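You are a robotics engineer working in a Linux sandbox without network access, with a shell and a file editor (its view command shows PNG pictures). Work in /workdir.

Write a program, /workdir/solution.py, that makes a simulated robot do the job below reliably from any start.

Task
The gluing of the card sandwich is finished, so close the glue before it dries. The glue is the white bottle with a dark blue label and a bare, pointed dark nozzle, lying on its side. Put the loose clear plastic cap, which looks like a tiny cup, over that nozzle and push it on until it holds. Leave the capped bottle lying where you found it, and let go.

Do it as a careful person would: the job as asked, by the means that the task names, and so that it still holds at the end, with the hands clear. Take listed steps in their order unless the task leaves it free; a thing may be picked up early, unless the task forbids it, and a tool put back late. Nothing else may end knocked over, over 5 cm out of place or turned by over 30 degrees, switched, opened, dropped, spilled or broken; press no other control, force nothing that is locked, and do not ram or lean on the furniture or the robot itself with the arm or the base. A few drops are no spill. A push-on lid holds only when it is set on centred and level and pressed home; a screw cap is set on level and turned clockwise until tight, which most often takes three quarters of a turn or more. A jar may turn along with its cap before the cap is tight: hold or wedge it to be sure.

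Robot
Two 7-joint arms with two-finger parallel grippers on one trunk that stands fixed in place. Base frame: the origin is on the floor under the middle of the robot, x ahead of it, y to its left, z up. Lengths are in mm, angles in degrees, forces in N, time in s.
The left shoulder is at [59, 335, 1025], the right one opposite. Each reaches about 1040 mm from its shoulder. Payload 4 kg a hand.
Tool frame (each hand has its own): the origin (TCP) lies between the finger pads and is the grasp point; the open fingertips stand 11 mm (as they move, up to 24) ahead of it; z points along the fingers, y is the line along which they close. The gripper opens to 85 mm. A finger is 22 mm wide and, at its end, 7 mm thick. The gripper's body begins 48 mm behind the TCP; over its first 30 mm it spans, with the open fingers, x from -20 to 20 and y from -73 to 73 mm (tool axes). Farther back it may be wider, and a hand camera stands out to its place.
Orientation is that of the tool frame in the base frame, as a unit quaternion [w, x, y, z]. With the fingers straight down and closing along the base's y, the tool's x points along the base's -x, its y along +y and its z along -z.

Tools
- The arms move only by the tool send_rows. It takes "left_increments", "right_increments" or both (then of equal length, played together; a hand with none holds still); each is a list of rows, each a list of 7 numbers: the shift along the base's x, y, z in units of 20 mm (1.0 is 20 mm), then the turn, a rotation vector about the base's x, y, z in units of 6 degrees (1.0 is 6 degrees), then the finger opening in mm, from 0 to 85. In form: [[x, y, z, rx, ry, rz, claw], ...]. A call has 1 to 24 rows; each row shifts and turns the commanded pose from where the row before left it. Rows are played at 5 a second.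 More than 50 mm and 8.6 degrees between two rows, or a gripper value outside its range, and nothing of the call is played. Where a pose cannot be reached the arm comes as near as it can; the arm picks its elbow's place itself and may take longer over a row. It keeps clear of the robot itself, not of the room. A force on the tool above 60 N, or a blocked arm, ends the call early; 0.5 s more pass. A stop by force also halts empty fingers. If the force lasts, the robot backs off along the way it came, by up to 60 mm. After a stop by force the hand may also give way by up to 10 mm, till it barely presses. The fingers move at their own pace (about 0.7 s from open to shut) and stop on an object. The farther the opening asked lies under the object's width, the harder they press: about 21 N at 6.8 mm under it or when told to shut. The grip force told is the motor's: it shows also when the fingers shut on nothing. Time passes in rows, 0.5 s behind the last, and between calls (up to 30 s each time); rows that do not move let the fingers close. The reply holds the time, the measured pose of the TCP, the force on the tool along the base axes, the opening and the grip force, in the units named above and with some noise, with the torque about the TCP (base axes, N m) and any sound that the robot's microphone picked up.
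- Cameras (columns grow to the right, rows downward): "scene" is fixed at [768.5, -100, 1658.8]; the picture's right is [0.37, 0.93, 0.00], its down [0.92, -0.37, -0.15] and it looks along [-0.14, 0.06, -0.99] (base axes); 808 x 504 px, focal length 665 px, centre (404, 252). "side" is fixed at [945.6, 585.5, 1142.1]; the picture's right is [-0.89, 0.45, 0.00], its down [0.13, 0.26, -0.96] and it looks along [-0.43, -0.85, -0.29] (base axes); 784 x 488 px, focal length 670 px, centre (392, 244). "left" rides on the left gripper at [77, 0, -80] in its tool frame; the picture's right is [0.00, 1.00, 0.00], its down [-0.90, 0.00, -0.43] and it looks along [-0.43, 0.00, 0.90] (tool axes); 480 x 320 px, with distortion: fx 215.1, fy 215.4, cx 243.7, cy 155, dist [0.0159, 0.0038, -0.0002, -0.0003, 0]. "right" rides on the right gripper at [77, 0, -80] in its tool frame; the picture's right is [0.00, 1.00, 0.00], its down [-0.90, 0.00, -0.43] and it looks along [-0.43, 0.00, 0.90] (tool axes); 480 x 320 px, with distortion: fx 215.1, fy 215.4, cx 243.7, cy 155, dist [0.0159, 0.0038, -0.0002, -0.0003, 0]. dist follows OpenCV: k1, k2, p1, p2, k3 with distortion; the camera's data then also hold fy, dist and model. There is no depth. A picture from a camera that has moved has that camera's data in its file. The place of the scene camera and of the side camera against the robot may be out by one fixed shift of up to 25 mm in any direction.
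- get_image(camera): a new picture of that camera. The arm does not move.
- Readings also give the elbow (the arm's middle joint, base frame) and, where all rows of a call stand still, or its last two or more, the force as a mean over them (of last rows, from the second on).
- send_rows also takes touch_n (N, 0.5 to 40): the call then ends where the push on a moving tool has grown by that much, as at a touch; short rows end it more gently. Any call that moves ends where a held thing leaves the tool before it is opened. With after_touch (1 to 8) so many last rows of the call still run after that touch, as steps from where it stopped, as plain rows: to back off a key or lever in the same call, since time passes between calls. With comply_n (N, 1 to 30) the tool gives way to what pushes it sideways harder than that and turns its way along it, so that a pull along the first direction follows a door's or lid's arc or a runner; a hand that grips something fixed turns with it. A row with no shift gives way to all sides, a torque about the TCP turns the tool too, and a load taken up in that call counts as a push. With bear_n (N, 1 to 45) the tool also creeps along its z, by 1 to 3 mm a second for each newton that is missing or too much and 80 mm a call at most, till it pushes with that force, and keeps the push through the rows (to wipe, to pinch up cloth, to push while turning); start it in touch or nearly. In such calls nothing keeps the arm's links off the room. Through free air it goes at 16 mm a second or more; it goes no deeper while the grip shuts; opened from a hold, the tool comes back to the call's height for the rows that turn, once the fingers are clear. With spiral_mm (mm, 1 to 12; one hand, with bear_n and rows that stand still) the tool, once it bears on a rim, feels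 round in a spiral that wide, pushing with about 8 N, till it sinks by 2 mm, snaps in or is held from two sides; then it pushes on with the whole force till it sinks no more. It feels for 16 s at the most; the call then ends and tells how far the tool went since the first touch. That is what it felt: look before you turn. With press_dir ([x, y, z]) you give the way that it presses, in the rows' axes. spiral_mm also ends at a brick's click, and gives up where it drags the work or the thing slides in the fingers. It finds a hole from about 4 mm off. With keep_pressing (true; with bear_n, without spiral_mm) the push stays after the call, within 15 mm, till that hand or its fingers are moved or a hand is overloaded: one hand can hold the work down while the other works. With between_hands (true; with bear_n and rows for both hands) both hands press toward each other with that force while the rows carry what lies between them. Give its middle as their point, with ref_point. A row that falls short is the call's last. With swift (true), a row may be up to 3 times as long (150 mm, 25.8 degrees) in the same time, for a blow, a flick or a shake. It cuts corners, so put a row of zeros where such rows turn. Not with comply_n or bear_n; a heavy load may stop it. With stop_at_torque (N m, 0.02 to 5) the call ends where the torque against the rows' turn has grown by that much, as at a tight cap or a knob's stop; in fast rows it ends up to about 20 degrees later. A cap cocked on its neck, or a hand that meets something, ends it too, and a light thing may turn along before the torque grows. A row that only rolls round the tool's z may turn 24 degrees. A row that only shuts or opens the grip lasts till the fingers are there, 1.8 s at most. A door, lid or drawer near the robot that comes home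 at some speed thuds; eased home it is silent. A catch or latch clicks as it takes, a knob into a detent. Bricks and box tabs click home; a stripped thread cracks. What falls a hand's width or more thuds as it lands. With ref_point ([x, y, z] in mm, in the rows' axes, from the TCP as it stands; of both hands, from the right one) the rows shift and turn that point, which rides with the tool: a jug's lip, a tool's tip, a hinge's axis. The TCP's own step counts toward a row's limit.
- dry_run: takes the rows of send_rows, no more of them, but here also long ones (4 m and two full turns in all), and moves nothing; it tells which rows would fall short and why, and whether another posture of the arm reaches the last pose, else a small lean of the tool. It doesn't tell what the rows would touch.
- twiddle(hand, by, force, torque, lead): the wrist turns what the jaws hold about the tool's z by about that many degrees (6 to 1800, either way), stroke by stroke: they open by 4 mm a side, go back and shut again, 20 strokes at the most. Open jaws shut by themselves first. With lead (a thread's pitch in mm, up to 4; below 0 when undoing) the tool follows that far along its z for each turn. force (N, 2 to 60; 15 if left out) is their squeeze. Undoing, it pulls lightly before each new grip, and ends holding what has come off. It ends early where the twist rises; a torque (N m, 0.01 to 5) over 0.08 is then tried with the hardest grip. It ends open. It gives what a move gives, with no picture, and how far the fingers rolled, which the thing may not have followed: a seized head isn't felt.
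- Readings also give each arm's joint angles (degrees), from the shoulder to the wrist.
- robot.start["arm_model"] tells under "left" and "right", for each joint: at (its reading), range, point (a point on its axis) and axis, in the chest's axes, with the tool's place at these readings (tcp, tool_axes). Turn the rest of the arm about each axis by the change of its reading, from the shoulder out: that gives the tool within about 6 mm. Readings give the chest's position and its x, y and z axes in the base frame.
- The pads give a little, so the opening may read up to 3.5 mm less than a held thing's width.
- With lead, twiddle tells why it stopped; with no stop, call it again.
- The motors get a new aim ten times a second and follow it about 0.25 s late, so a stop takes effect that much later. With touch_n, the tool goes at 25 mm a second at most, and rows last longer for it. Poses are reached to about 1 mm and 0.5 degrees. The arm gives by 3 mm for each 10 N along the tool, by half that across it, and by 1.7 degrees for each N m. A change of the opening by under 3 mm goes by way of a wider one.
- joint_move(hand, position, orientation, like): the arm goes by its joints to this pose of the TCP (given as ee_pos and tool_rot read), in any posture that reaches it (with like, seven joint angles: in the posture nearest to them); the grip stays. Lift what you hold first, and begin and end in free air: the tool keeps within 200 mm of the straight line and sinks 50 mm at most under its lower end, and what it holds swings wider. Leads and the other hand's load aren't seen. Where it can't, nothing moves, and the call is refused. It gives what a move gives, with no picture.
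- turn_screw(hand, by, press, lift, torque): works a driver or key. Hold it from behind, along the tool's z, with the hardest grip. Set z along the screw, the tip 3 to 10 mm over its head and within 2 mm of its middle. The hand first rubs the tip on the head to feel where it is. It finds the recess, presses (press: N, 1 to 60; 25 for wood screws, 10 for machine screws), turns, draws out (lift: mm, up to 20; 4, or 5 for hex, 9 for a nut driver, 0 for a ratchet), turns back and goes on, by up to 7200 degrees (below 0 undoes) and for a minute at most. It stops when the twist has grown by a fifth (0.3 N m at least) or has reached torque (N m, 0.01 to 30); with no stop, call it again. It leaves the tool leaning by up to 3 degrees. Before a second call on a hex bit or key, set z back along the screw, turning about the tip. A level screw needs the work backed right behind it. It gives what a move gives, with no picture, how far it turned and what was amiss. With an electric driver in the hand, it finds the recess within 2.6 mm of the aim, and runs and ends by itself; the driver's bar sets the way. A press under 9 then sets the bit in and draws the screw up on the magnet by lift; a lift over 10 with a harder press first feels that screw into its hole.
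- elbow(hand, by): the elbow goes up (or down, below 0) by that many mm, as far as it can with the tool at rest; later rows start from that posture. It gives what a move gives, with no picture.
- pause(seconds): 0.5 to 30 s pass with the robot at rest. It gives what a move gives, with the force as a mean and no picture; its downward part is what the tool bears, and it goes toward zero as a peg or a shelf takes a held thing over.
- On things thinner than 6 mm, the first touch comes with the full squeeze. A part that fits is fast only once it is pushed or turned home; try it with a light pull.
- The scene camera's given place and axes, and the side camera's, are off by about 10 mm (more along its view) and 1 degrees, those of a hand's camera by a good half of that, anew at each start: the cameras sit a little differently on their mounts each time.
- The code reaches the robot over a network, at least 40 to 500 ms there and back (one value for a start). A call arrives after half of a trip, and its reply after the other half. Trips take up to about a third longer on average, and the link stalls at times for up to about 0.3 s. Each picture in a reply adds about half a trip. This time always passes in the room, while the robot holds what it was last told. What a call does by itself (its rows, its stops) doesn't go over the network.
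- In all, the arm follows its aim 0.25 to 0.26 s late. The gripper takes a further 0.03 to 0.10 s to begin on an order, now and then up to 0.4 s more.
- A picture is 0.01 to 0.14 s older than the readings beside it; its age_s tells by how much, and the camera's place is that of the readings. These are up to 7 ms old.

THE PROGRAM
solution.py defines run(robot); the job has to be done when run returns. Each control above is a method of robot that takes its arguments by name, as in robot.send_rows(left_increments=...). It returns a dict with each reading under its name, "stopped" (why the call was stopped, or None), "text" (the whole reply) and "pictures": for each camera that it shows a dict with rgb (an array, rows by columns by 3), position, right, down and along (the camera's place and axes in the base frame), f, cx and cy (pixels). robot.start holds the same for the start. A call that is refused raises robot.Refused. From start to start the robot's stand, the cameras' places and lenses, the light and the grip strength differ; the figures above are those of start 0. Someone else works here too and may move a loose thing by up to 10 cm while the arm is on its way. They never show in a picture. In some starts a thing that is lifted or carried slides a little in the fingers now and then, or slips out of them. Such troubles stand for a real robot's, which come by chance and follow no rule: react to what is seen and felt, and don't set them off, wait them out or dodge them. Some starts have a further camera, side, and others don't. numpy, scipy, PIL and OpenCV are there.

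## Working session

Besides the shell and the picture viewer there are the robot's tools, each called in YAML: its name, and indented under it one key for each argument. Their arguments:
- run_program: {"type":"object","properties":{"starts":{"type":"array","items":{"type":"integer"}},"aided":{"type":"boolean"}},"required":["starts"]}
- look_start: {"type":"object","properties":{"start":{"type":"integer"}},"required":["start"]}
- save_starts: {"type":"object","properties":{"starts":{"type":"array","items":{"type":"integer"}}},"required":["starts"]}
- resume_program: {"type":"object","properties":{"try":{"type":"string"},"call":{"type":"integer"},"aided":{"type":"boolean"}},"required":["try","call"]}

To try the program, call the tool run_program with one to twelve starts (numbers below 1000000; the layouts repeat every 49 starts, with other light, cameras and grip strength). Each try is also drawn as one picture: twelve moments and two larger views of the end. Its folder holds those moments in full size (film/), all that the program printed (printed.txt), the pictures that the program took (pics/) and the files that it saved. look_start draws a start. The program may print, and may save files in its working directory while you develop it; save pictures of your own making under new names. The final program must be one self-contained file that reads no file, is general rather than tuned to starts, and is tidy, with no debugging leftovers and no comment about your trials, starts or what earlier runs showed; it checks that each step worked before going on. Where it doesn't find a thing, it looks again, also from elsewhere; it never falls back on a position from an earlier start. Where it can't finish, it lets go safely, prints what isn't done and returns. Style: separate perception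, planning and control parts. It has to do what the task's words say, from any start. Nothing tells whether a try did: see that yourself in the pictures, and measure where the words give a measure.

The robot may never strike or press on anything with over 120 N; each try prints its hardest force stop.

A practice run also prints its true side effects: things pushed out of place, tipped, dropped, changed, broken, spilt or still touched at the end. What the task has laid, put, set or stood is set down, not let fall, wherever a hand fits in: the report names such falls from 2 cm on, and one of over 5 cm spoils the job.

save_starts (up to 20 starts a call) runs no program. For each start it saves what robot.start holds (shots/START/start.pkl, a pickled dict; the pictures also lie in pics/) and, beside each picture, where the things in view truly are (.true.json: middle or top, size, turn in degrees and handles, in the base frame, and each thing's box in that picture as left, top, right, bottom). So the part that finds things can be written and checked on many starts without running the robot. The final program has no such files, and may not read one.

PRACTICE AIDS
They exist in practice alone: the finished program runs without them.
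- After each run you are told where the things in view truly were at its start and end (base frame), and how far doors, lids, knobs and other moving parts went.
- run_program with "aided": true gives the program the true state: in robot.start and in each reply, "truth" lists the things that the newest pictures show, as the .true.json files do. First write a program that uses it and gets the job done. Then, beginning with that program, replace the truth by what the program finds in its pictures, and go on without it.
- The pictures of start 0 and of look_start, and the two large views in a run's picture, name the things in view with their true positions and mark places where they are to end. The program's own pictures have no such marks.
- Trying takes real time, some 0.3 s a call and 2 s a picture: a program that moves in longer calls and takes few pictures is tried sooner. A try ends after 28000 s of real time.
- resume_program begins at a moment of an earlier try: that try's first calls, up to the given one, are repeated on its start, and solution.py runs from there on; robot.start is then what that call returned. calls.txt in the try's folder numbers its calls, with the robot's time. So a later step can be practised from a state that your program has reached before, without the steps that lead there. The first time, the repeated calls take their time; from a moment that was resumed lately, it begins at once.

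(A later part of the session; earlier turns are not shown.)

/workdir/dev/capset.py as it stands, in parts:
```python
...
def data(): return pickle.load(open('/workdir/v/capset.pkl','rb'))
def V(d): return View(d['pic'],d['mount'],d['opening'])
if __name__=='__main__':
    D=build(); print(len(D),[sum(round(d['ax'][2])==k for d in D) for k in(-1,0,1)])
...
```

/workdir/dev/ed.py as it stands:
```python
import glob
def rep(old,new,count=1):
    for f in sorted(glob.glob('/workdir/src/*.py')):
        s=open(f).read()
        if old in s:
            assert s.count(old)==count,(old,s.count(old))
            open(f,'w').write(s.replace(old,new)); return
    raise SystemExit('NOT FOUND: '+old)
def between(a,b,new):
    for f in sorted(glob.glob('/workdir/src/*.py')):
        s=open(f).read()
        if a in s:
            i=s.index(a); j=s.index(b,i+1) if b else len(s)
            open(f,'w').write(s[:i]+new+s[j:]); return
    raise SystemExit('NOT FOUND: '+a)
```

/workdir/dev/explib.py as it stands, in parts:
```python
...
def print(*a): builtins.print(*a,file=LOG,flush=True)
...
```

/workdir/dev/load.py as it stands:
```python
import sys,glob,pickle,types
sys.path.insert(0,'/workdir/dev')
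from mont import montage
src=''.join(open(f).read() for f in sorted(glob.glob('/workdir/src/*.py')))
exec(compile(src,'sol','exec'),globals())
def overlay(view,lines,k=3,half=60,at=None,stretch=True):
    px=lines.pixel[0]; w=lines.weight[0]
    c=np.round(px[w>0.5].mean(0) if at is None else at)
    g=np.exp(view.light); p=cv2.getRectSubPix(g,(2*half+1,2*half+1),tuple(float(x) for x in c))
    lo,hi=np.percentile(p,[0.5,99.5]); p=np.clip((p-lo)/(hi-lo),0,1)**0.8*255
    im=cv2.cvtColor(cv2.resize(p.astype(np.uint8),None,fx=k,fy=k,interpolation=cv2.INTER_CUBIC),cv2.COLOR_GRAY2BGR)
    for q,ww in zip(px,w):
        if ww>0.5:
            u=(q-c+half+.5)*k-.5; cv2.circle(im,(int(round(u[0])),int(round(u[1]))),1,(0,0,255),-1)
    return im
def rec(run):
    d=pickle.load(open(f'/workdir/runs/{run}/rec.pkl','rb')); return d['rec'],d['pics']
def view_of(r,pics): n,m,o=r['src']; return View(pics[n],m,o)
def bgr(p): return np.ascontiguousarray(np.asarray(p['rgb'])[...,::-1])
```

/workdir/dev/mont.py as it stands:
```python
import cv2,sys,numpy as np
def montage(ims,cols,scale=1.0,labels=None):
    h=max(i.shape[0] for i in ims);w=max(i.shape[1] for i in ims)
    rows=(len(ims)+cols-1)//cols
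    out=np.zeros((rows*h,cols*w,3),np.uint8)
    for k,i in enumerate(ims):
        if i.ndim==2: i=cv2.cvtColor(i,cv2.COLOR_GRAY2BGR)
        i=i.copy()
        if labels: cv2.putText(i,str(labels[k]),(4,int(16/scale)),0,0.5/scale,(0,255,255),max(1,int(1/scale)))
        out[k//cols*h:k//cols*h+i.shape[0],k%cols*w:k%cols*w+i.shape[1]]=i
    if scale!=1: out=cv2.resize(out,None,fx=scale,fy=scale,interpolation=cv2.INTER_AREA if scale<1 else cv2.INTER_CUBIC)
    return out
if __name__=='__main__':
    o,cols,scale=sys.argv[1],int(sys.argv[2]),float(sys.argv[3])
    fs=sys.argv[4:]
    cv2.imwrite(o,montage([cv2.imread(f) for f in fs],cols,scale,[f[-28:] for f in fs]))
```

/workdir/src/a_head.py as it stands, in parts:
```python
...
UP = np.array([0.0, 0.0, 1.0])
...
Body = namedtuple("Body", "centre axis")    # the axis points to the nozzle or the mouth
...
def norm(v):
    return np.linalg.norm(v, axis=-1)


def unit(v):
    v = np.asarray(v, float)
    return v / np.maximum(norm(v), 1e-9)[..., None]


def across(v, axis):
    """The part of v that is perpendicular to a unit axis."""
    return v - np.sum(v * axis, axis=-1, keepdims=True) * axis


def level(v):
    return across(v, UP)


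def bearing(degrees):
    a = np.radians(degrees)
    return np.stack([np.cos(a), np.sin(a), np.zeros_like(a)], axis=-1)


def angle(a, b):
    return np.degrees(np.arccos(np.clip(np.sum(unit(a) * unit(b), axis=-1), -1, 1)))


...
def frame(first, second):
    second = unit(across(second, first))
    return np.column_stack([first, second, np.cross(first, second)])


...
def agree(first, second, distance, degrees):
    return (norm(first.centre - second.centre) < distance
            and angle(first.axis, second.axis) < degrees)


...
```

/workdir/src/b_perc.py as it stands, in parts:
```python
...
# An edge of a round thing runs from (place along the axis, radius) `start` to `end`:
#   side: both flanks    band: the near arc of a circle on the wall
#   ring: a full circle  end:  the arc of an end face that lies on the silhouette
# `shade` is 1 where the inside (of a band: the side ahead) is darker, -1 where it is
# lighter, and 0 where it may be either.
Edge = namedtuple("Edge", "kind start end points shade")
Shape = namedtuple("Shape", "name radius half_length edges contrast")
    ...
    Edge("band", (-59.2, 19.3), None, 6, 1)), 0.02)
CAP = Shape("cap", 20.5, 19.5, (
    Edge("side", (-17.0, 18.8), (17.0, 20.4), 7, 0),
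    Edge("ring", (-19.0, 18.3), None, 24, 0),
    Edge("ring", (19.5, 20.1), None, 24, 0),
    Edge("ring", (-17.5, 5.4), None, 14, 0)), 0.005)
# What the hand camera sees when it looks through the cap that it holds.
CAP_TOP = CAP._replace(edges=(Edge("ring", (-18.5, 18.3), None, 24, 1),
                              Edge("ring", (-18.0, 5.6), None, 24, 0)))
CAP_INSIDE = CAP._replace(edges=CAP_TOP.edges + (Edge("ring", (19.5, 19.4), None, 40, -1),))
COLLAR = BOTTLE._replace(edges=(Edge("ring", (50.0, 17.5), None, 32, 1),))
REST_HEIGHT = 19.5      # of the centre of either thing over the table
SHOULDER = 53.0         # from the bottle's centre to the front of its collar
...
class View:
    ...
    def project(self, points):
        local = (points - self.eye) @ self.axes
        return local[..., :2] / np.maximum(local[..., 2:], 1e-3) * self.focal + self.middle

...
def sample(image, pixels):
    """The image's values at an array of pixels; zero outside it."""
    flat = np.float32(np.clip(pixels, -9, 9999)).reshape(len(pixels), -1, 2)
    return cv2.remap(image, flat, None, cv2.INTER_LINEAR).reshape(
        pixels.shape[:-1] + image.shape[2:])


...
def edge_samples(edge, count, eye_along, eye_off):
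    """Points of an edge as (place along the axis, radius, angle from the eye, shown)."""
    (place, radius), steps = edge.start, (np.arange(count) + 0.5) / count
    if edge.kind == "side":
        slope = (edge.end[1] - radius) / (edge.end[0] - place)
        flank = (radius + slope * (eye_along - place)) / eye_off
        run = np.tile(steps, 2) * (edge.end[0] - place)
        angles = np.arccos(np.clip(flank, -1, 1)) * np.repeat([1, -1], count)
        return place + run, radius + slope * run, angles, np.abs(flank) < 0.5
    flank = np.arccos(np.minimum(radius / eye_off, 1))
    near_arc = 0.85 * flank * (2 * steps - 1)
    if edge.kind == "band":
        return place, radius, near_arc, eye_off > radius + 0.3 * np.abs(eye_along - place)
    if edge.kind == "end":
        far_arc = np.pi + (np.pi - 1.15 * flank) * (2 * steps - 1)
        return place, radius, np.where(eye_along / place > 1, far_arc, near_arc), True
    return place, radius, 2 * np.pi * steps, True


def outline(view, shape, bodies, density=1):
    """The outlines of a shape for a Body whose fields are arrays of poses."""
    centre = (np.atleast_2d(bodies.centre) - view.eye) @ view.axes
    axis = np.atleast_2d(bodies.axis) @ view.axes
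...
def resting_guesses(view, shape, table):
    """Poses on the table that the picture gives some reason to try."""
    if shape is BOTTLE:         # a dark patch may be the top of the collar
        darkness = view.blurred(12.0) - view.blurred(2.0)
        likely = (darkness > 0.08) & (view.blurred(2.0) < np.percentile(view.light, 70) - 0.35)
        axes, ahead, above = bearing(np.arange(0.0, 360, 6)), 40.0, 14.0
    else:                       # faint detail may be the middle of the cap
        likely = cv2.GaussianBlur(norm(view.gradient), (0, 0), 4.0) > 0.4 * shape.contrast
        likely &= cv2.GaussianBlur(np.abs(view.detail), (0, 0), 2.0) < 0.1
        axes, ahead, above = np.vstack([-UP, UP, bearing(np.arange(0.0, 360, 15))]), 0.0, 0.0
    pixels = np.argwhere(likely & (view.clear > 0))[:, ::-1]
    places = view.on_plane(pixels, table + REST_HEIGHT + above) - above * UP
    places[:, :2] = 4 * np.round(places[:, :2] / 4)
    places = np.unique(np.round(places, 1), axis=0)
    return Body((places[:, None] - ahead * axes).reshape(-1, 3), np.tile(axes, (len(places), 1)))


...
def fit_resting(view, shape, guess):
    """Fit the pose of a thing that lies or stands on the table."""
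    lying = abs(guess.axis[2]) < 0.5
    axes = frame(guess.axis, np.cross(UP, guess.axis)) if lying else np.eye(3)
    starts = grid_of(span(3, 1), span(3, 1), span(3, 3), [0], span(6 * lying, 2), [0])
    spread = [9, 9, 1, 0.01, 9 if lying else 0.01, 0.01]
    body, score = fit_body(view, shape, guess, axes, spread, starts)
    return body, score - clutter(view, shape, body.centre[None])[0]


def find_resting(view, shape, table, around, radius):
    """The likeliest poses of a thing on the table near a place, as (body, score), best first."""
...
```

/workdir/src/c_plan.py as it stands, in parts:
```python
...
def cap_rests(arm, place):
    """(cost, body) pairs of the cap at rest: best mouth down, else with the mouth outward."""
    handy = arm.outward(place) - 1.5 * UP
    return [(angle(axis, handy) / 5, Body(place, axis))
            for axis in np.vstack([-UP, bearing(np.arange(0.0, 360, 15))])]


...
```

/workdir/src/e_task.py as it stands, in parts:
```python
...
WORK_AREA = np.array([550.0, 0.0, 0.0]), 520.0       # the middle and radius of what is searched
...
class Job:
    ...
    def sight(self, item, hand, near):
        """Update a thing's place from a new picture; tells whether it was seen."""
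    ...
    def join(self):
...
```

View /workdir/v/m.png

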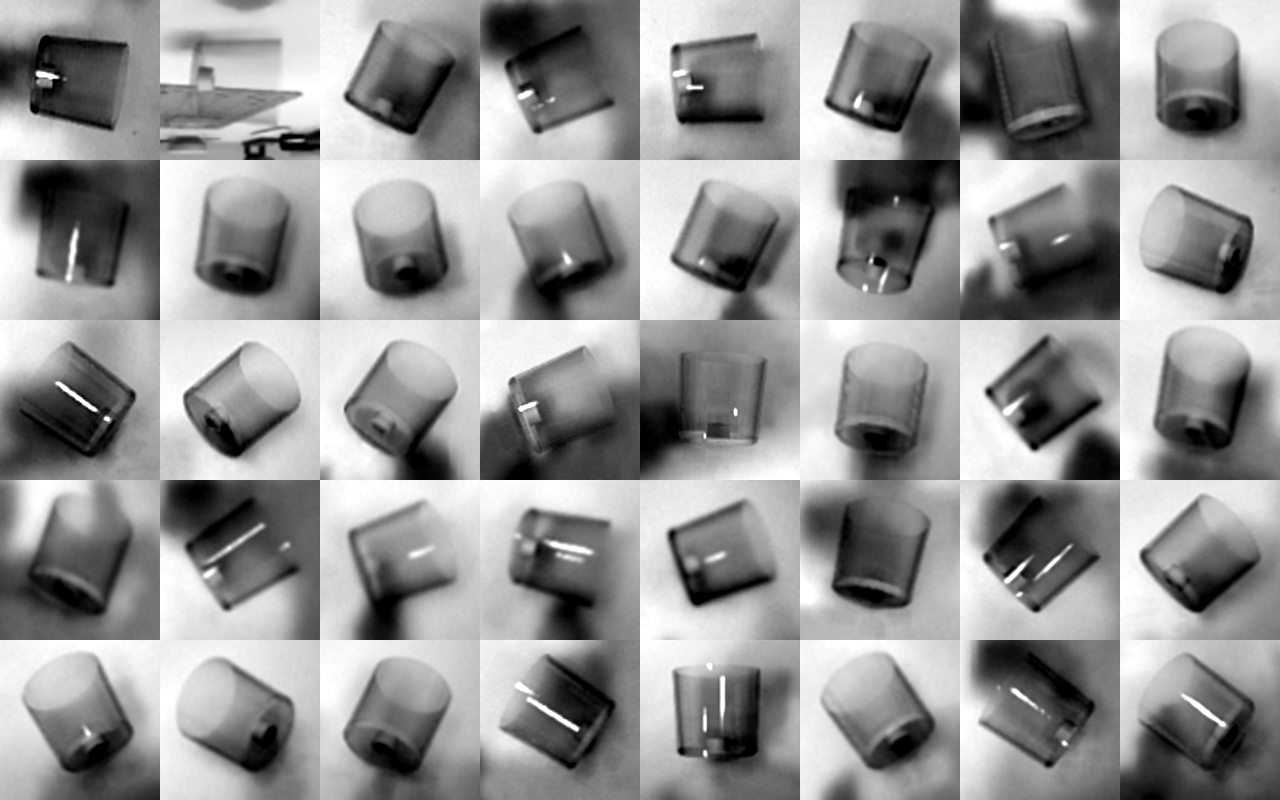

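```bash
cd /workdir && cat > dev/t_cap.py <<'E'
from capset import *
import load, multiprocessing as mp
D=[d for d in data()]
def one(i):
    d=D[i]; v=V(d); sight=unit(d['c']-v.eye); dist=norm(d['c']-v.eye)
    if dist>290 or sight[2]>-0.5: return None
    if sample(v.clear,v.project(d['c'])[None])[0]<.5: return None
    F=load.find_resting(v,load.CAP,d['table'],d['c'],22)
    ok=lambda b: agree(b,Body(d['c'],d['ax']),8,25)
    g=[f for f in F if ok(f[0])]; b=[f for f in F if not ok(f[0])]
    return dict(i=i,kind=round(d['ax'][2]),obl=abs(90-angle(sight,d['ax'])),elev=angle(sight,-UP),g=g[0][1] if g else 0,b=b[0][1] if b else 0,
        ba=angle(b[0][0].axis,d['ax']) if b else 0, bz=b[0][0].axis[2] if b else 0,
        e=norm(level(g[0][0].centre-d['c'])) if g else np.nan,a=angle(g[0][0].axis,d['ax']) if g else np.nan)
def report(tag=''):
    with mp.Pool(2) as p: R=[r for r in p.map(one,range(len(D))) if r]
    for name,sel in (('stand',lambda r:r['kind']),('ly top',lambda r:not r['kind'] and r['elev']<25),('ly obl side',lambda r:not r['kind'] and r['elev']>=25 and r['obl']<15),('ly obl',lambda r:not r['kind'] and r['elev']>=25 and r['obl']>=15)):
        S=[r for r in R if sel(r)]; A=lambda k:np.array([r[k] for r in S]); m=A('g')-A('b')
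        print(f"{tag} {name:12s} n{len(S)} wrong {np.sum(m<0)} (flip {np.sum((m<0)&(A('ba')>150))} vert {np.sum((m<0)&(abs(A('bz'))>.5))}) g {np.percentile(A('g'),[0,10,50]).round(2)} margin {np.percentile(m,[0,10,50]).round(2)} err {np.nanpercentile(A('e'),[50,95]).round(1)} ang {np.nanpercentile(A('a'),[50,95]).round(1)}")
    return R
if __name__=='__main__': report()
E
time OMP_NUM_THREADS=1 OPENBLAS_NUM_THREADS=1 python dev/t_cap.py
```

```text
 stand        n54 wrong 0 (flip 0 vert 0) g [0.55 0.6  0.72] margin [0.01 0.08 0.19] err [1.2 2.3] ang [0. 0.]
 ly top       n110 wrong 80 (flip 1 vert 0) g [0.22 0.32 0.41] margin [-0.3  -0.21 -0.09] err [1.6 3.8] ang [ 1.3 13.3]
 ly obl side  n25 wrong 3 (flip 2 vert 0) g [0.3  0.32 0.47] margin [-0.03  0.02  0.16] err [2.7 3.5] ang [ 2.3 15. ]
 ly obl       n81 wrong 6 (flip 0 vert 0) g [0.4  0.47 0.55] margin [-0.13  0.01  0.1 ] err [1.5 3.9] ang [ 1.4 13.5]
real	1m6.341s
user	2m7.832s
sys	0m2.523s
```

```bash
cd /workdir && PYTHONPATH=dev python - <<'E'
from ed import *
rep('''    if edge.kind == "end":
        far_arc = np.pi + (np.pi - 1.15 * flank) * (2 * steps - 1)
        return place, radius, np.where(eye_along / place > 1, far_arc, near_arc), True
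    return place, radius, 2 * np.pi * steps, True
''','''    far_arc = np.pi + (np.pi - 1.15 * flank) * (2 * steps - 1)
    facing, opened = eye_along / place > 1, np.abs(eye_along - place) * radius > 2.5 * eye_off
    if edge.kind == "end":
        return place, radius, np.where(facing, far_arc, near_arc), True
    if edge.kind == "inner":
        return place, radius, np.where(facing, near_arc, far_arc), opened
    return place, radius, 2 * np.pi * steps, opened
''')
E
cat > dev/t_cap2.py <<'E'
from t_cap import *
import t_cap
t_cap.D=D=[d for i,d in enumerate(t_cap.D) if i%2==0]
def use(*edges): load.CAP=load.CAP._replace(edges=tuple(Edge(*e) for e in edges))
side=("side",(-15.5,18.9),(18.0,20.4),10,1); m=("end",(19.5,20.1),None,12,1); mi=("inner",(19.5,19.8),None,10,-1)
t=("end",(-18.0,18.5),None,12,1); ti=("inner",(-18.0,18.3),None,10,0); s=("ring",(-17.5,5.4),None,12,0)
ss=("side",(-16,5.3),(-10,5.3),2,0); se=("band",(-9.7,5.3),None,4,0)
use(side,m,mi,t,ti,s); report('A')
use(side,m,mi,t,ti,s,ss,se); report('B')
E
export OMP_NUM_THREADS=1 OPENBLAS_NUM_THREADS=1; time python dev/t_cap2.py
```

```text
A stand        n27 wrong 0 (flip 0 vert 0) g [0.54 0.59 0.68] margin [0.17 0.22 0.3 ] err [1.2 2.1] ang [0. 0.]
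A ly top       n52 wrong 14 (flip 1 vert 3) g [0.3  0.36 0.46] margin [-0.15 -0.04  0.04] err [1.4 2.9] ang [ 1.4 12.2]
A ly obl side  n14 wrong 1 (flip 1 vert 0) g [0.41 0.44 0.48] margin [-0.01  0.04  0.09] err [2.4 3.1] ang [ 1.9 15.5]
A ly obl       n42 wrong 1 (flip 0 vert 0) g [0.49 0.57 0.63] margin [-0.02  0.07  0.18] err [1.6 3.2] ang [1.3 9.9]
B stand        n27 wrong 0 (flip 0 vert 0) g [0.48 0.6  0.68] margin [0.16 0.2  0.28] err [1.2 2.1] ang [0. 0.]
B ly top       n52 wrong 10 (flip 1 vert 4) g [0.29 0.34 0.43] margin [-0.11 -0.03  0.06] err [1.5 2.9] ang [ 1.4 12.3]
B ly obl side  n14 wrong 1 (flip 1 vert 0) g [0.34 0.38 0.43] margin [-0.02  0.04  0.08] err [2.4 3.1] ang [ 1.7 15.1]
B ly obl       n42 wrong 2 (flip 1 vert 0) g [0.38 0.5  0.59] margin [-0.04  0.06  0.18] err [1.6 3.2] ang [1.4 9.9]
real	1m7.776s
user	2m8.899s
sys	0m2.875s
```

```bash
cd /workdir && cat > dev/t_cap3.py <<'E'
from capset import *
import load
def use(*edges): load.CAP=load.CAP._replace(edges=tuple(Edge(*e) for e in edges))
side=("side",(-15.5,18.9),(18.0,20.4),10,1); m=("end",(19.5,20.1),None,12,1); mi=("inner",(19.5,19.8),None,10,-1)
t=("end",(-18.0,18.5),None,12,1); ti=("inner",(-18.0,18.3),None,10,0); s=("ring",(-17.5,5.4),None,12,0)
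use(side,m,mi,t,ti,s)
bins={k:[] for k in range(4)}
for d in data():
    if abs(d['ax'][2])>.5: continue
    v=V(d); sight=unit(d['c']-v.eye)
    if sight[2]>-.5: continue
    b,sc=fit_resting(v,load.CAP,Body(d['c'],d['ax'])); sight=unit(b.centre-v.eye)
    o=90-angle(sight,b.axis); k=0 if abs(o)<5 else 1 if 10<o<20 else 2 if 25<o<33 else 3 if 36<o<46 else None
    if k is None or angle(b.axis,d['ax'])>4: continue
    u=unit(across(b.axis,sight)); w=np.cross(sight,u); g=np.arange(-32,32,0.2)
    px=v.project(b.centre+g[None,:,None]*u+g[:,None,None]*w)
    im=sample(v.light,px); im=im-np.median(im[[0,-1]])
    L=outline(v,load.CAP,b); r=np.c_[(L.pixel[0]-v.middle)/v.focal,np.ones(len(L.pixel[0]))]@v.axes.T; q=v.eye+r*(norm(b.centre-v.eye)/(r@sight))[:,None]-b.centre
    bins[k].append((im,(np.c_[q@u,q@w][L.weight[0]>.5]+32)*5))
ims=[]
for ov in (0,1):
  for k in bins:
    im=np.median([x[0]-x[0][100:220,130:190].mean() for x in bins[k]],0); im=(im+im[::-1])/2; print(k,len(bins[k]),im.max()-im.min())
    im=cv2.cvtColor(np.uint8((im-im.min())/(im.max()-im.min())*255),cv2.COLOR_GRAY2BGR)
    if ov:
        for x in bins[k][:5]:
            for p in x[1]: cv2.circle(im,(int(p[0]),int(p[1])),1,(0,0,255),-1)
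    ims.append(im)
cv2.imwrite('/workdir/v/m.png',montage(ims,4,1,['']*8))
E
python dev/t_cap3.py | head -4
```

```text
0 48 0.33575732
1 44 0.32880008
2 29 0.5055246
3 7 0.55480313
```

View /workdir/v/m.png

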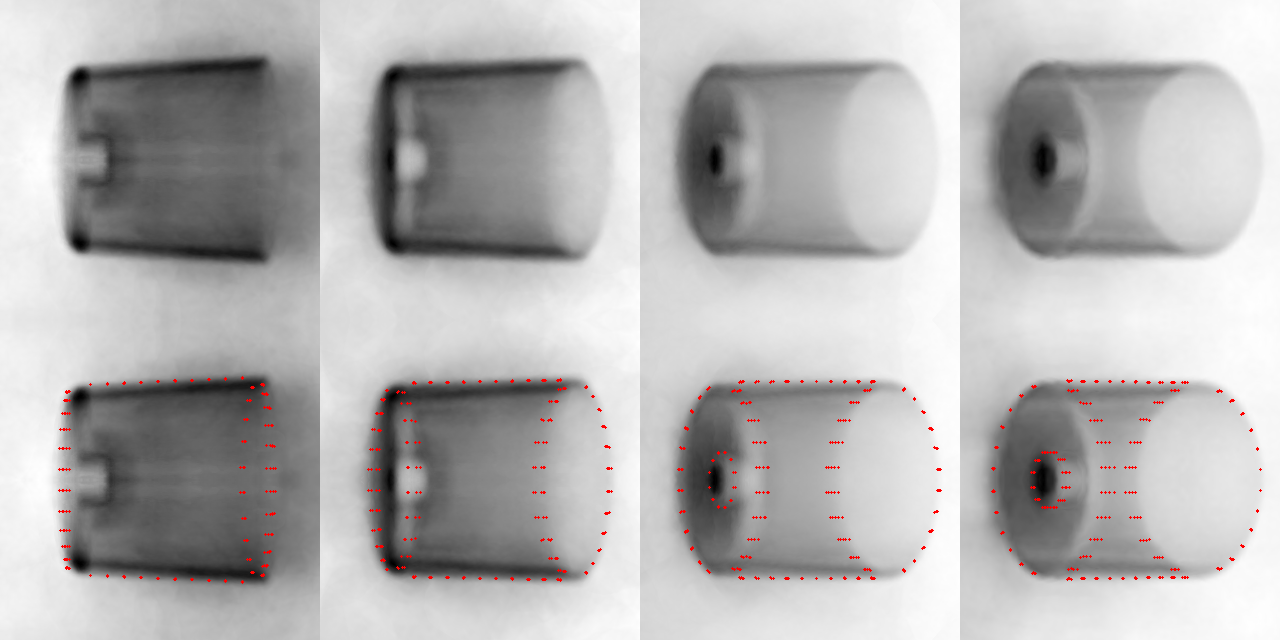

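```bash
cd /workdir && PYTHONPATH=dev python - <<'E'
from ed import *
rep('''        axes, ahead, above = np.vstack([-UP, UP, bearing(np.arange(0.0, 360, 15))]), 0.0, 0.0
''','''        axes, ahead, above = np.vstack([-UP, UP, CAP_LYING]), 0.0, 0.0
''')
rep('''REST_HEIGHT = 19.5 ''','''CAP_LYING = unit(bearing(np.arange(0.0, 360, 15)) + 0.05 * UP)     # its axis, as it tapers
REST_HEIGHT = 19.5 ''')
rep('''frame(guess.axis, np.cross(UP, guess.axis)) if lying else np.eye(3)''','''frame(unit(level(guess.axis)), np.cross(UP, guess.axis)) if lying else np.eye(3)''')
rep('''    return [(angle(axis, handy) / 5, Body(place, axis))
            for axis in np.vstack([-UP, bearing(np.arange(0.0, 360, 15))])]''','''    return [(angle(axis, handy) / 5, Body(place, axis)) for axis in np.vstack([-UP, CAP_LYING])]''')
E
cat > dev/t_cap2.py <<'E'
from t_cap import *
import t_cap
t_cap.D=D=[d for i,d in enumerate(t_cap.D) if i%2==0]
def use(*edges): load.CAP=load.CAP._replace(edges=tuple(Edge(*e) for e in edges))
side=("side",(-15.5,18.9),(18.0,20.6),9,1); m=("end",(19.5,20.1),None,12,1); mi=("inner",(19.5,19.6),None,10,-1)
t=("end",(-18.0,18.5),None,12,1); ti=("inner",(-18.0,17.8),None,10,0); s=("ring",(-17.5,5.4),None,10,0)
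si=("side",(-11,16.0),(15.0,17.4),5,-1)
ss=("side",(-16,5.3),(-10,5.3),2,0); se=("band",(-10.5,5.3),None,3,0)
use(side,m,mi,t,ti,s); report('A')
use(side,m,mi,t,ti,s,si); report('B')
use(side,m,mi,t,ti,s,si,se); report('C')
E
export OMP_NUM_THREADS=1 OPENBLAS_NUM_THREADS=1; time python dev/t_cap2.py
```

```text
A stand        n27 wrong 0 (flip 0 vert 0) g [0.61 0.62 0.68] margin [0.14 0.2  0.3 ] err [1.2 1.9] ang [0. 0.]
A ly top       n52 wrong 8 (flip 1 vert 1) g [0.27 0.35 0.52] margin [-0.2  -0.04  0.12] err [1.5 3.2] ang [ 3.2 13.3]
A ly obl side  n14 wrong 0 (flip 0 vert 0) g [0.4  0.46 0.52] margin [0.09 0.09 0.17] err [2.2 3.1] ang [ 3.3 16.1]
A ly obl       n42 wrong 0 (flip 0 vert 0) g [0.49 0.57 0.67] margin [0.1  0.16 0.24] err [1.9 4. ] ang [ 3.2 10.2]
B stand        n27 wrong 0 (flip 0 vert 0) g [0.52 0.57 0.63] margin [0.1  0.17 0.27] err [1.3 1.9] ang [0. 0.]
B ly top       n52 wrong 4 (flip 1 vert 1) g [0.3  0.4  0.56] margin [-0.15  0.03  0.17] err [1.5 3.1] ang [ 3.2 12.7]
B ly obl side  n14 wrong 0 (flip 0 vert 0) g [0.47 0.49 0.56] margin [0.11 0.12 0.19] err [2.3 3.4] ang [ 3.2 16.3]
B ly obl       n42 wrong 0 (flip 0 vert 0) g [0.5  0.6  0.69] margin [0.11 0.17 0.24] err [1.7 4. ] ang [ 3.2 10.1]
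C stand        n27 wrong 0 (flip 0 vert 0) g [0.52 0.57 0.64] margin [0.1  0.18 0.26] err [1.3 1.9] ang [0. 0.]
C ly top       n52 wrong 3 (flip 0 vert 1) g [0.34 0.39 0.54] margin [-0.15  0.05  0.16] err [1.5 3.4] ang [ 3.2 12.6]
C ly obl side  n14 wrong 0 (flip 0 vert 0) g [0.45 0.47 0.55] margin [0.1  0.11 0.19] err [2.4 3.5] ang [ 3.2 16.5]
C ly obl       n42 wrong 0 (flip 0 vert 0) g [0.47 0.58 0.68] margin [0.13 0.18 0.24] err [1.7 3.9] ang [ 3.3 10. ]
real	1m51.433s
user	3m34.012s
sys	0m4.569s
```

```bash
cd /workdir && PYTHONPATH=dev python - <<'E'
from ed import *
between('''CAP = Shape("cap"''','''# What the hand camera sees''','''CAP = Shape("cap", 20.5, 19.5, (
    Edge("side", (-15.5, 18.9), (18.0, 20.6), 9, 1),
    Edge("side", (-11.0, 16.0), (15.0, 17.4), 5, -1),
    Edge("end", (19.5, 20.1), None, 12, 1),
    Edge("inner", (19.5, 19.6), None, 10, -1),
    Edge("end", (-18.0, 18.5), None, 12, 1),
    Edge("inner", (-18.0, 17.8), None, 10, 0),
    Edge("ring", (-17.5, 5.4), None, 10, 0)), 0.005)
''')
rep('''#   side: both flanks    band: the near arc of a circle on the wall
#   ring: a full circle  end:  the arc of an end face that lies on the silhouette
''','''#   side: both flanks    band: the near arc of a circle on the wall
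#   ring: a full circle  end, inner: the arcs of an end face on and within the silhouette
''')
E
cat > dev/t_cap4.py <<'E'
from t_cap import *
R=report(); ims=[];lab=[]
W=[r for r in R if r['g']<r['b'] or r['g']<.4][:14]+[r for r in R if r['a']>8][:10]
for r in W:
    d=D[r['i']]; v=V(d); b=load.find_resting(v,load.CAP,d['table'],d['c'],22)[0][0]
    ims.append(overlay(v,outline(v,load.CAP,b),2,45)); lab.append(f"{d['run'][9:]}#{d['n']} {r['g']:.2f} {r['b']:.2f}")
cv2.imwrite('/workdir/v/m.png',montage(ims,7,1,lab))
E
export OMP_NUM_THREADS=1 OPENBLAS_NUM_THREADS=1; time python dev/t_cap4.py
```

```text
 stand        n54 wrong 1 (flip 1 vert 1) g [0.39 0.57 0.65] margin [-0.01  0.16  0.25] err [1.3 2.2] ang [0. 0.]
 ly top       n110 wrong 6 (flip 1 vert 3) g [0.3  0.41 0.57] margin [-0.15  0.04  0.17] err [1.6 3. ] ang [ 3.1 13.1]
 ly obl side  n25 wrong 0 (flip 0 vert 0) g [0.47 0.52 0.58] margin [0.09 0.11 0.2 ] err [1.9 3.4] ang [ 3.1 17. ]
 ly obl       n81 wrong 0 (flip 0 vert 0) g [0.46 0.59 0.68] margin [0.11 0.17 0.24] err [1.7 4.1] ang [ 3.2 12.5]
real	1m22.250s
user	2m27.432s
sys	0m2.472s
```

View /workdir/v/m.png

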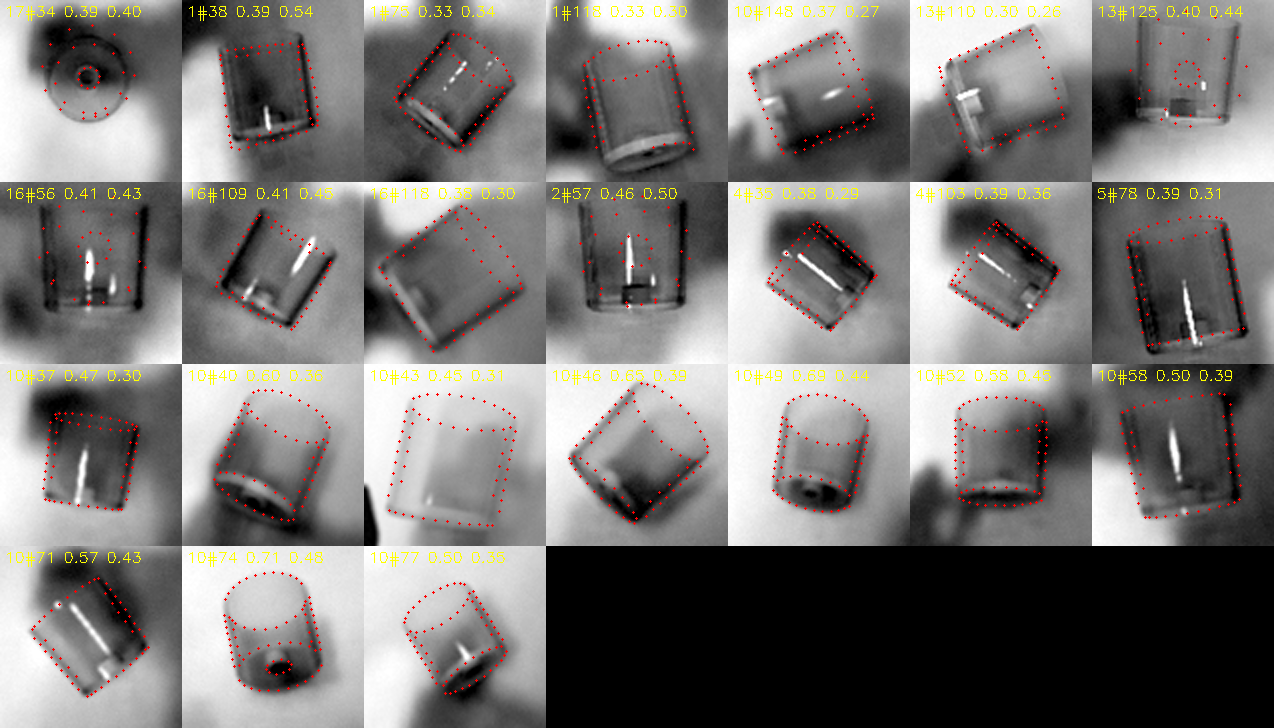

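```bash
cd /workdir && cat > dev/t_cap5.py <<'E'
from t_cap import *
def far(i):
    d=D[i]; v=V(d); dist=norm(d['c']-v.eye)
    if dist<290 or d['ax'][2]>-.5 or sample(v.clear,v.project(d['c'])[None])[0]<.5: return None
    F=load.find_resting(v,load.CAP,d['table'],*WORK_AREA)
    g=[f[1] for f in F if norm(f[0].centre-d['c'])<30]; b=[f[1] for f in F if norm(f[0].centre-d['c'])>=30]
    return f"{d['run'][2:3]}.{d['run'][9:]} {g[0] if g else 0:.2f}/{b[0] if b else 0:.2f}"
with mp.Pool(2) as p: print(' | '.join(r for r in p.map(far,range(len(D)),1) if r))
E
export OMP_NUM_THREADS=1 OPENBLAS_NUM_THREADS=1; time python dev/t_cap5.py
```

```text
1.1 0.70/0.12 | 1.1 0.55/0.19 | 1.2 0.55/0.17 | 1.2 0.47/0.23 | 1.3 0.57/0.23 | 1.3 0.46/0.00 | 1.5 0.56/0.20 | 1.5 0.57/0.12 | 1.7 0.70/0.16 | 1.7 0.51/0.13 | 1.8 0.57/0.22 | 1.8 0.54/0.09 | 2.0 0.57/0.23 | 2.0 0.45/0.20 | 2.10 0.69/0.22 | 2.10 0.53/0.16 | 2.11 0.64/0.17 | 2.11 0.56/0.29 | 2.12 0.54/0.20 | 2.12 0.55/0.19 | 2.13 0.71/0.20 | 2.13 0.56/0.23 | 2.14 0.59/0.25 | 2.14 0.54/0.00 | 2.15 0.54/0.19 | 2.15 0.55/0.10 | 2.16 0.66/0.18 | 2.16 0.57/0.23 | 2.17 0.60/0.17 | 2.17 0.57/0.13 | 2.17 0.73/0.22 | 2.17 0.00/0.20 | 2.4 0.68/0.23 | 2.4 0.54/0.21 | 2.6 0.56/0.18 | 2.6 0.57/0.16 | 2.9 0.50/0.27 | 2.9 0.50/0.18 | 3.1 0.68/0.21 | 3.1 0.57/0.17 | 3.10 0.69/0.23 | 3.10 0.52/0.14 | 3.13 0.71/0.16 | 3.13 0.56/0.24 | 3.16 0.62/0.22 | 3.16 0.58/0.17 | 3.2 0.57/0.24 | 3.2 0.47/0.21 | 3.4 0.66/0.11 | 3.4 0.55/0.20 | 3.5 0.59/0.21 | 3.5 0.54/0.19 | 3.6 0.59/0.31 | 3.6 0.56/0.23
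real	2m14.809s
user	4m21.629s
sys	0m1.161s
```

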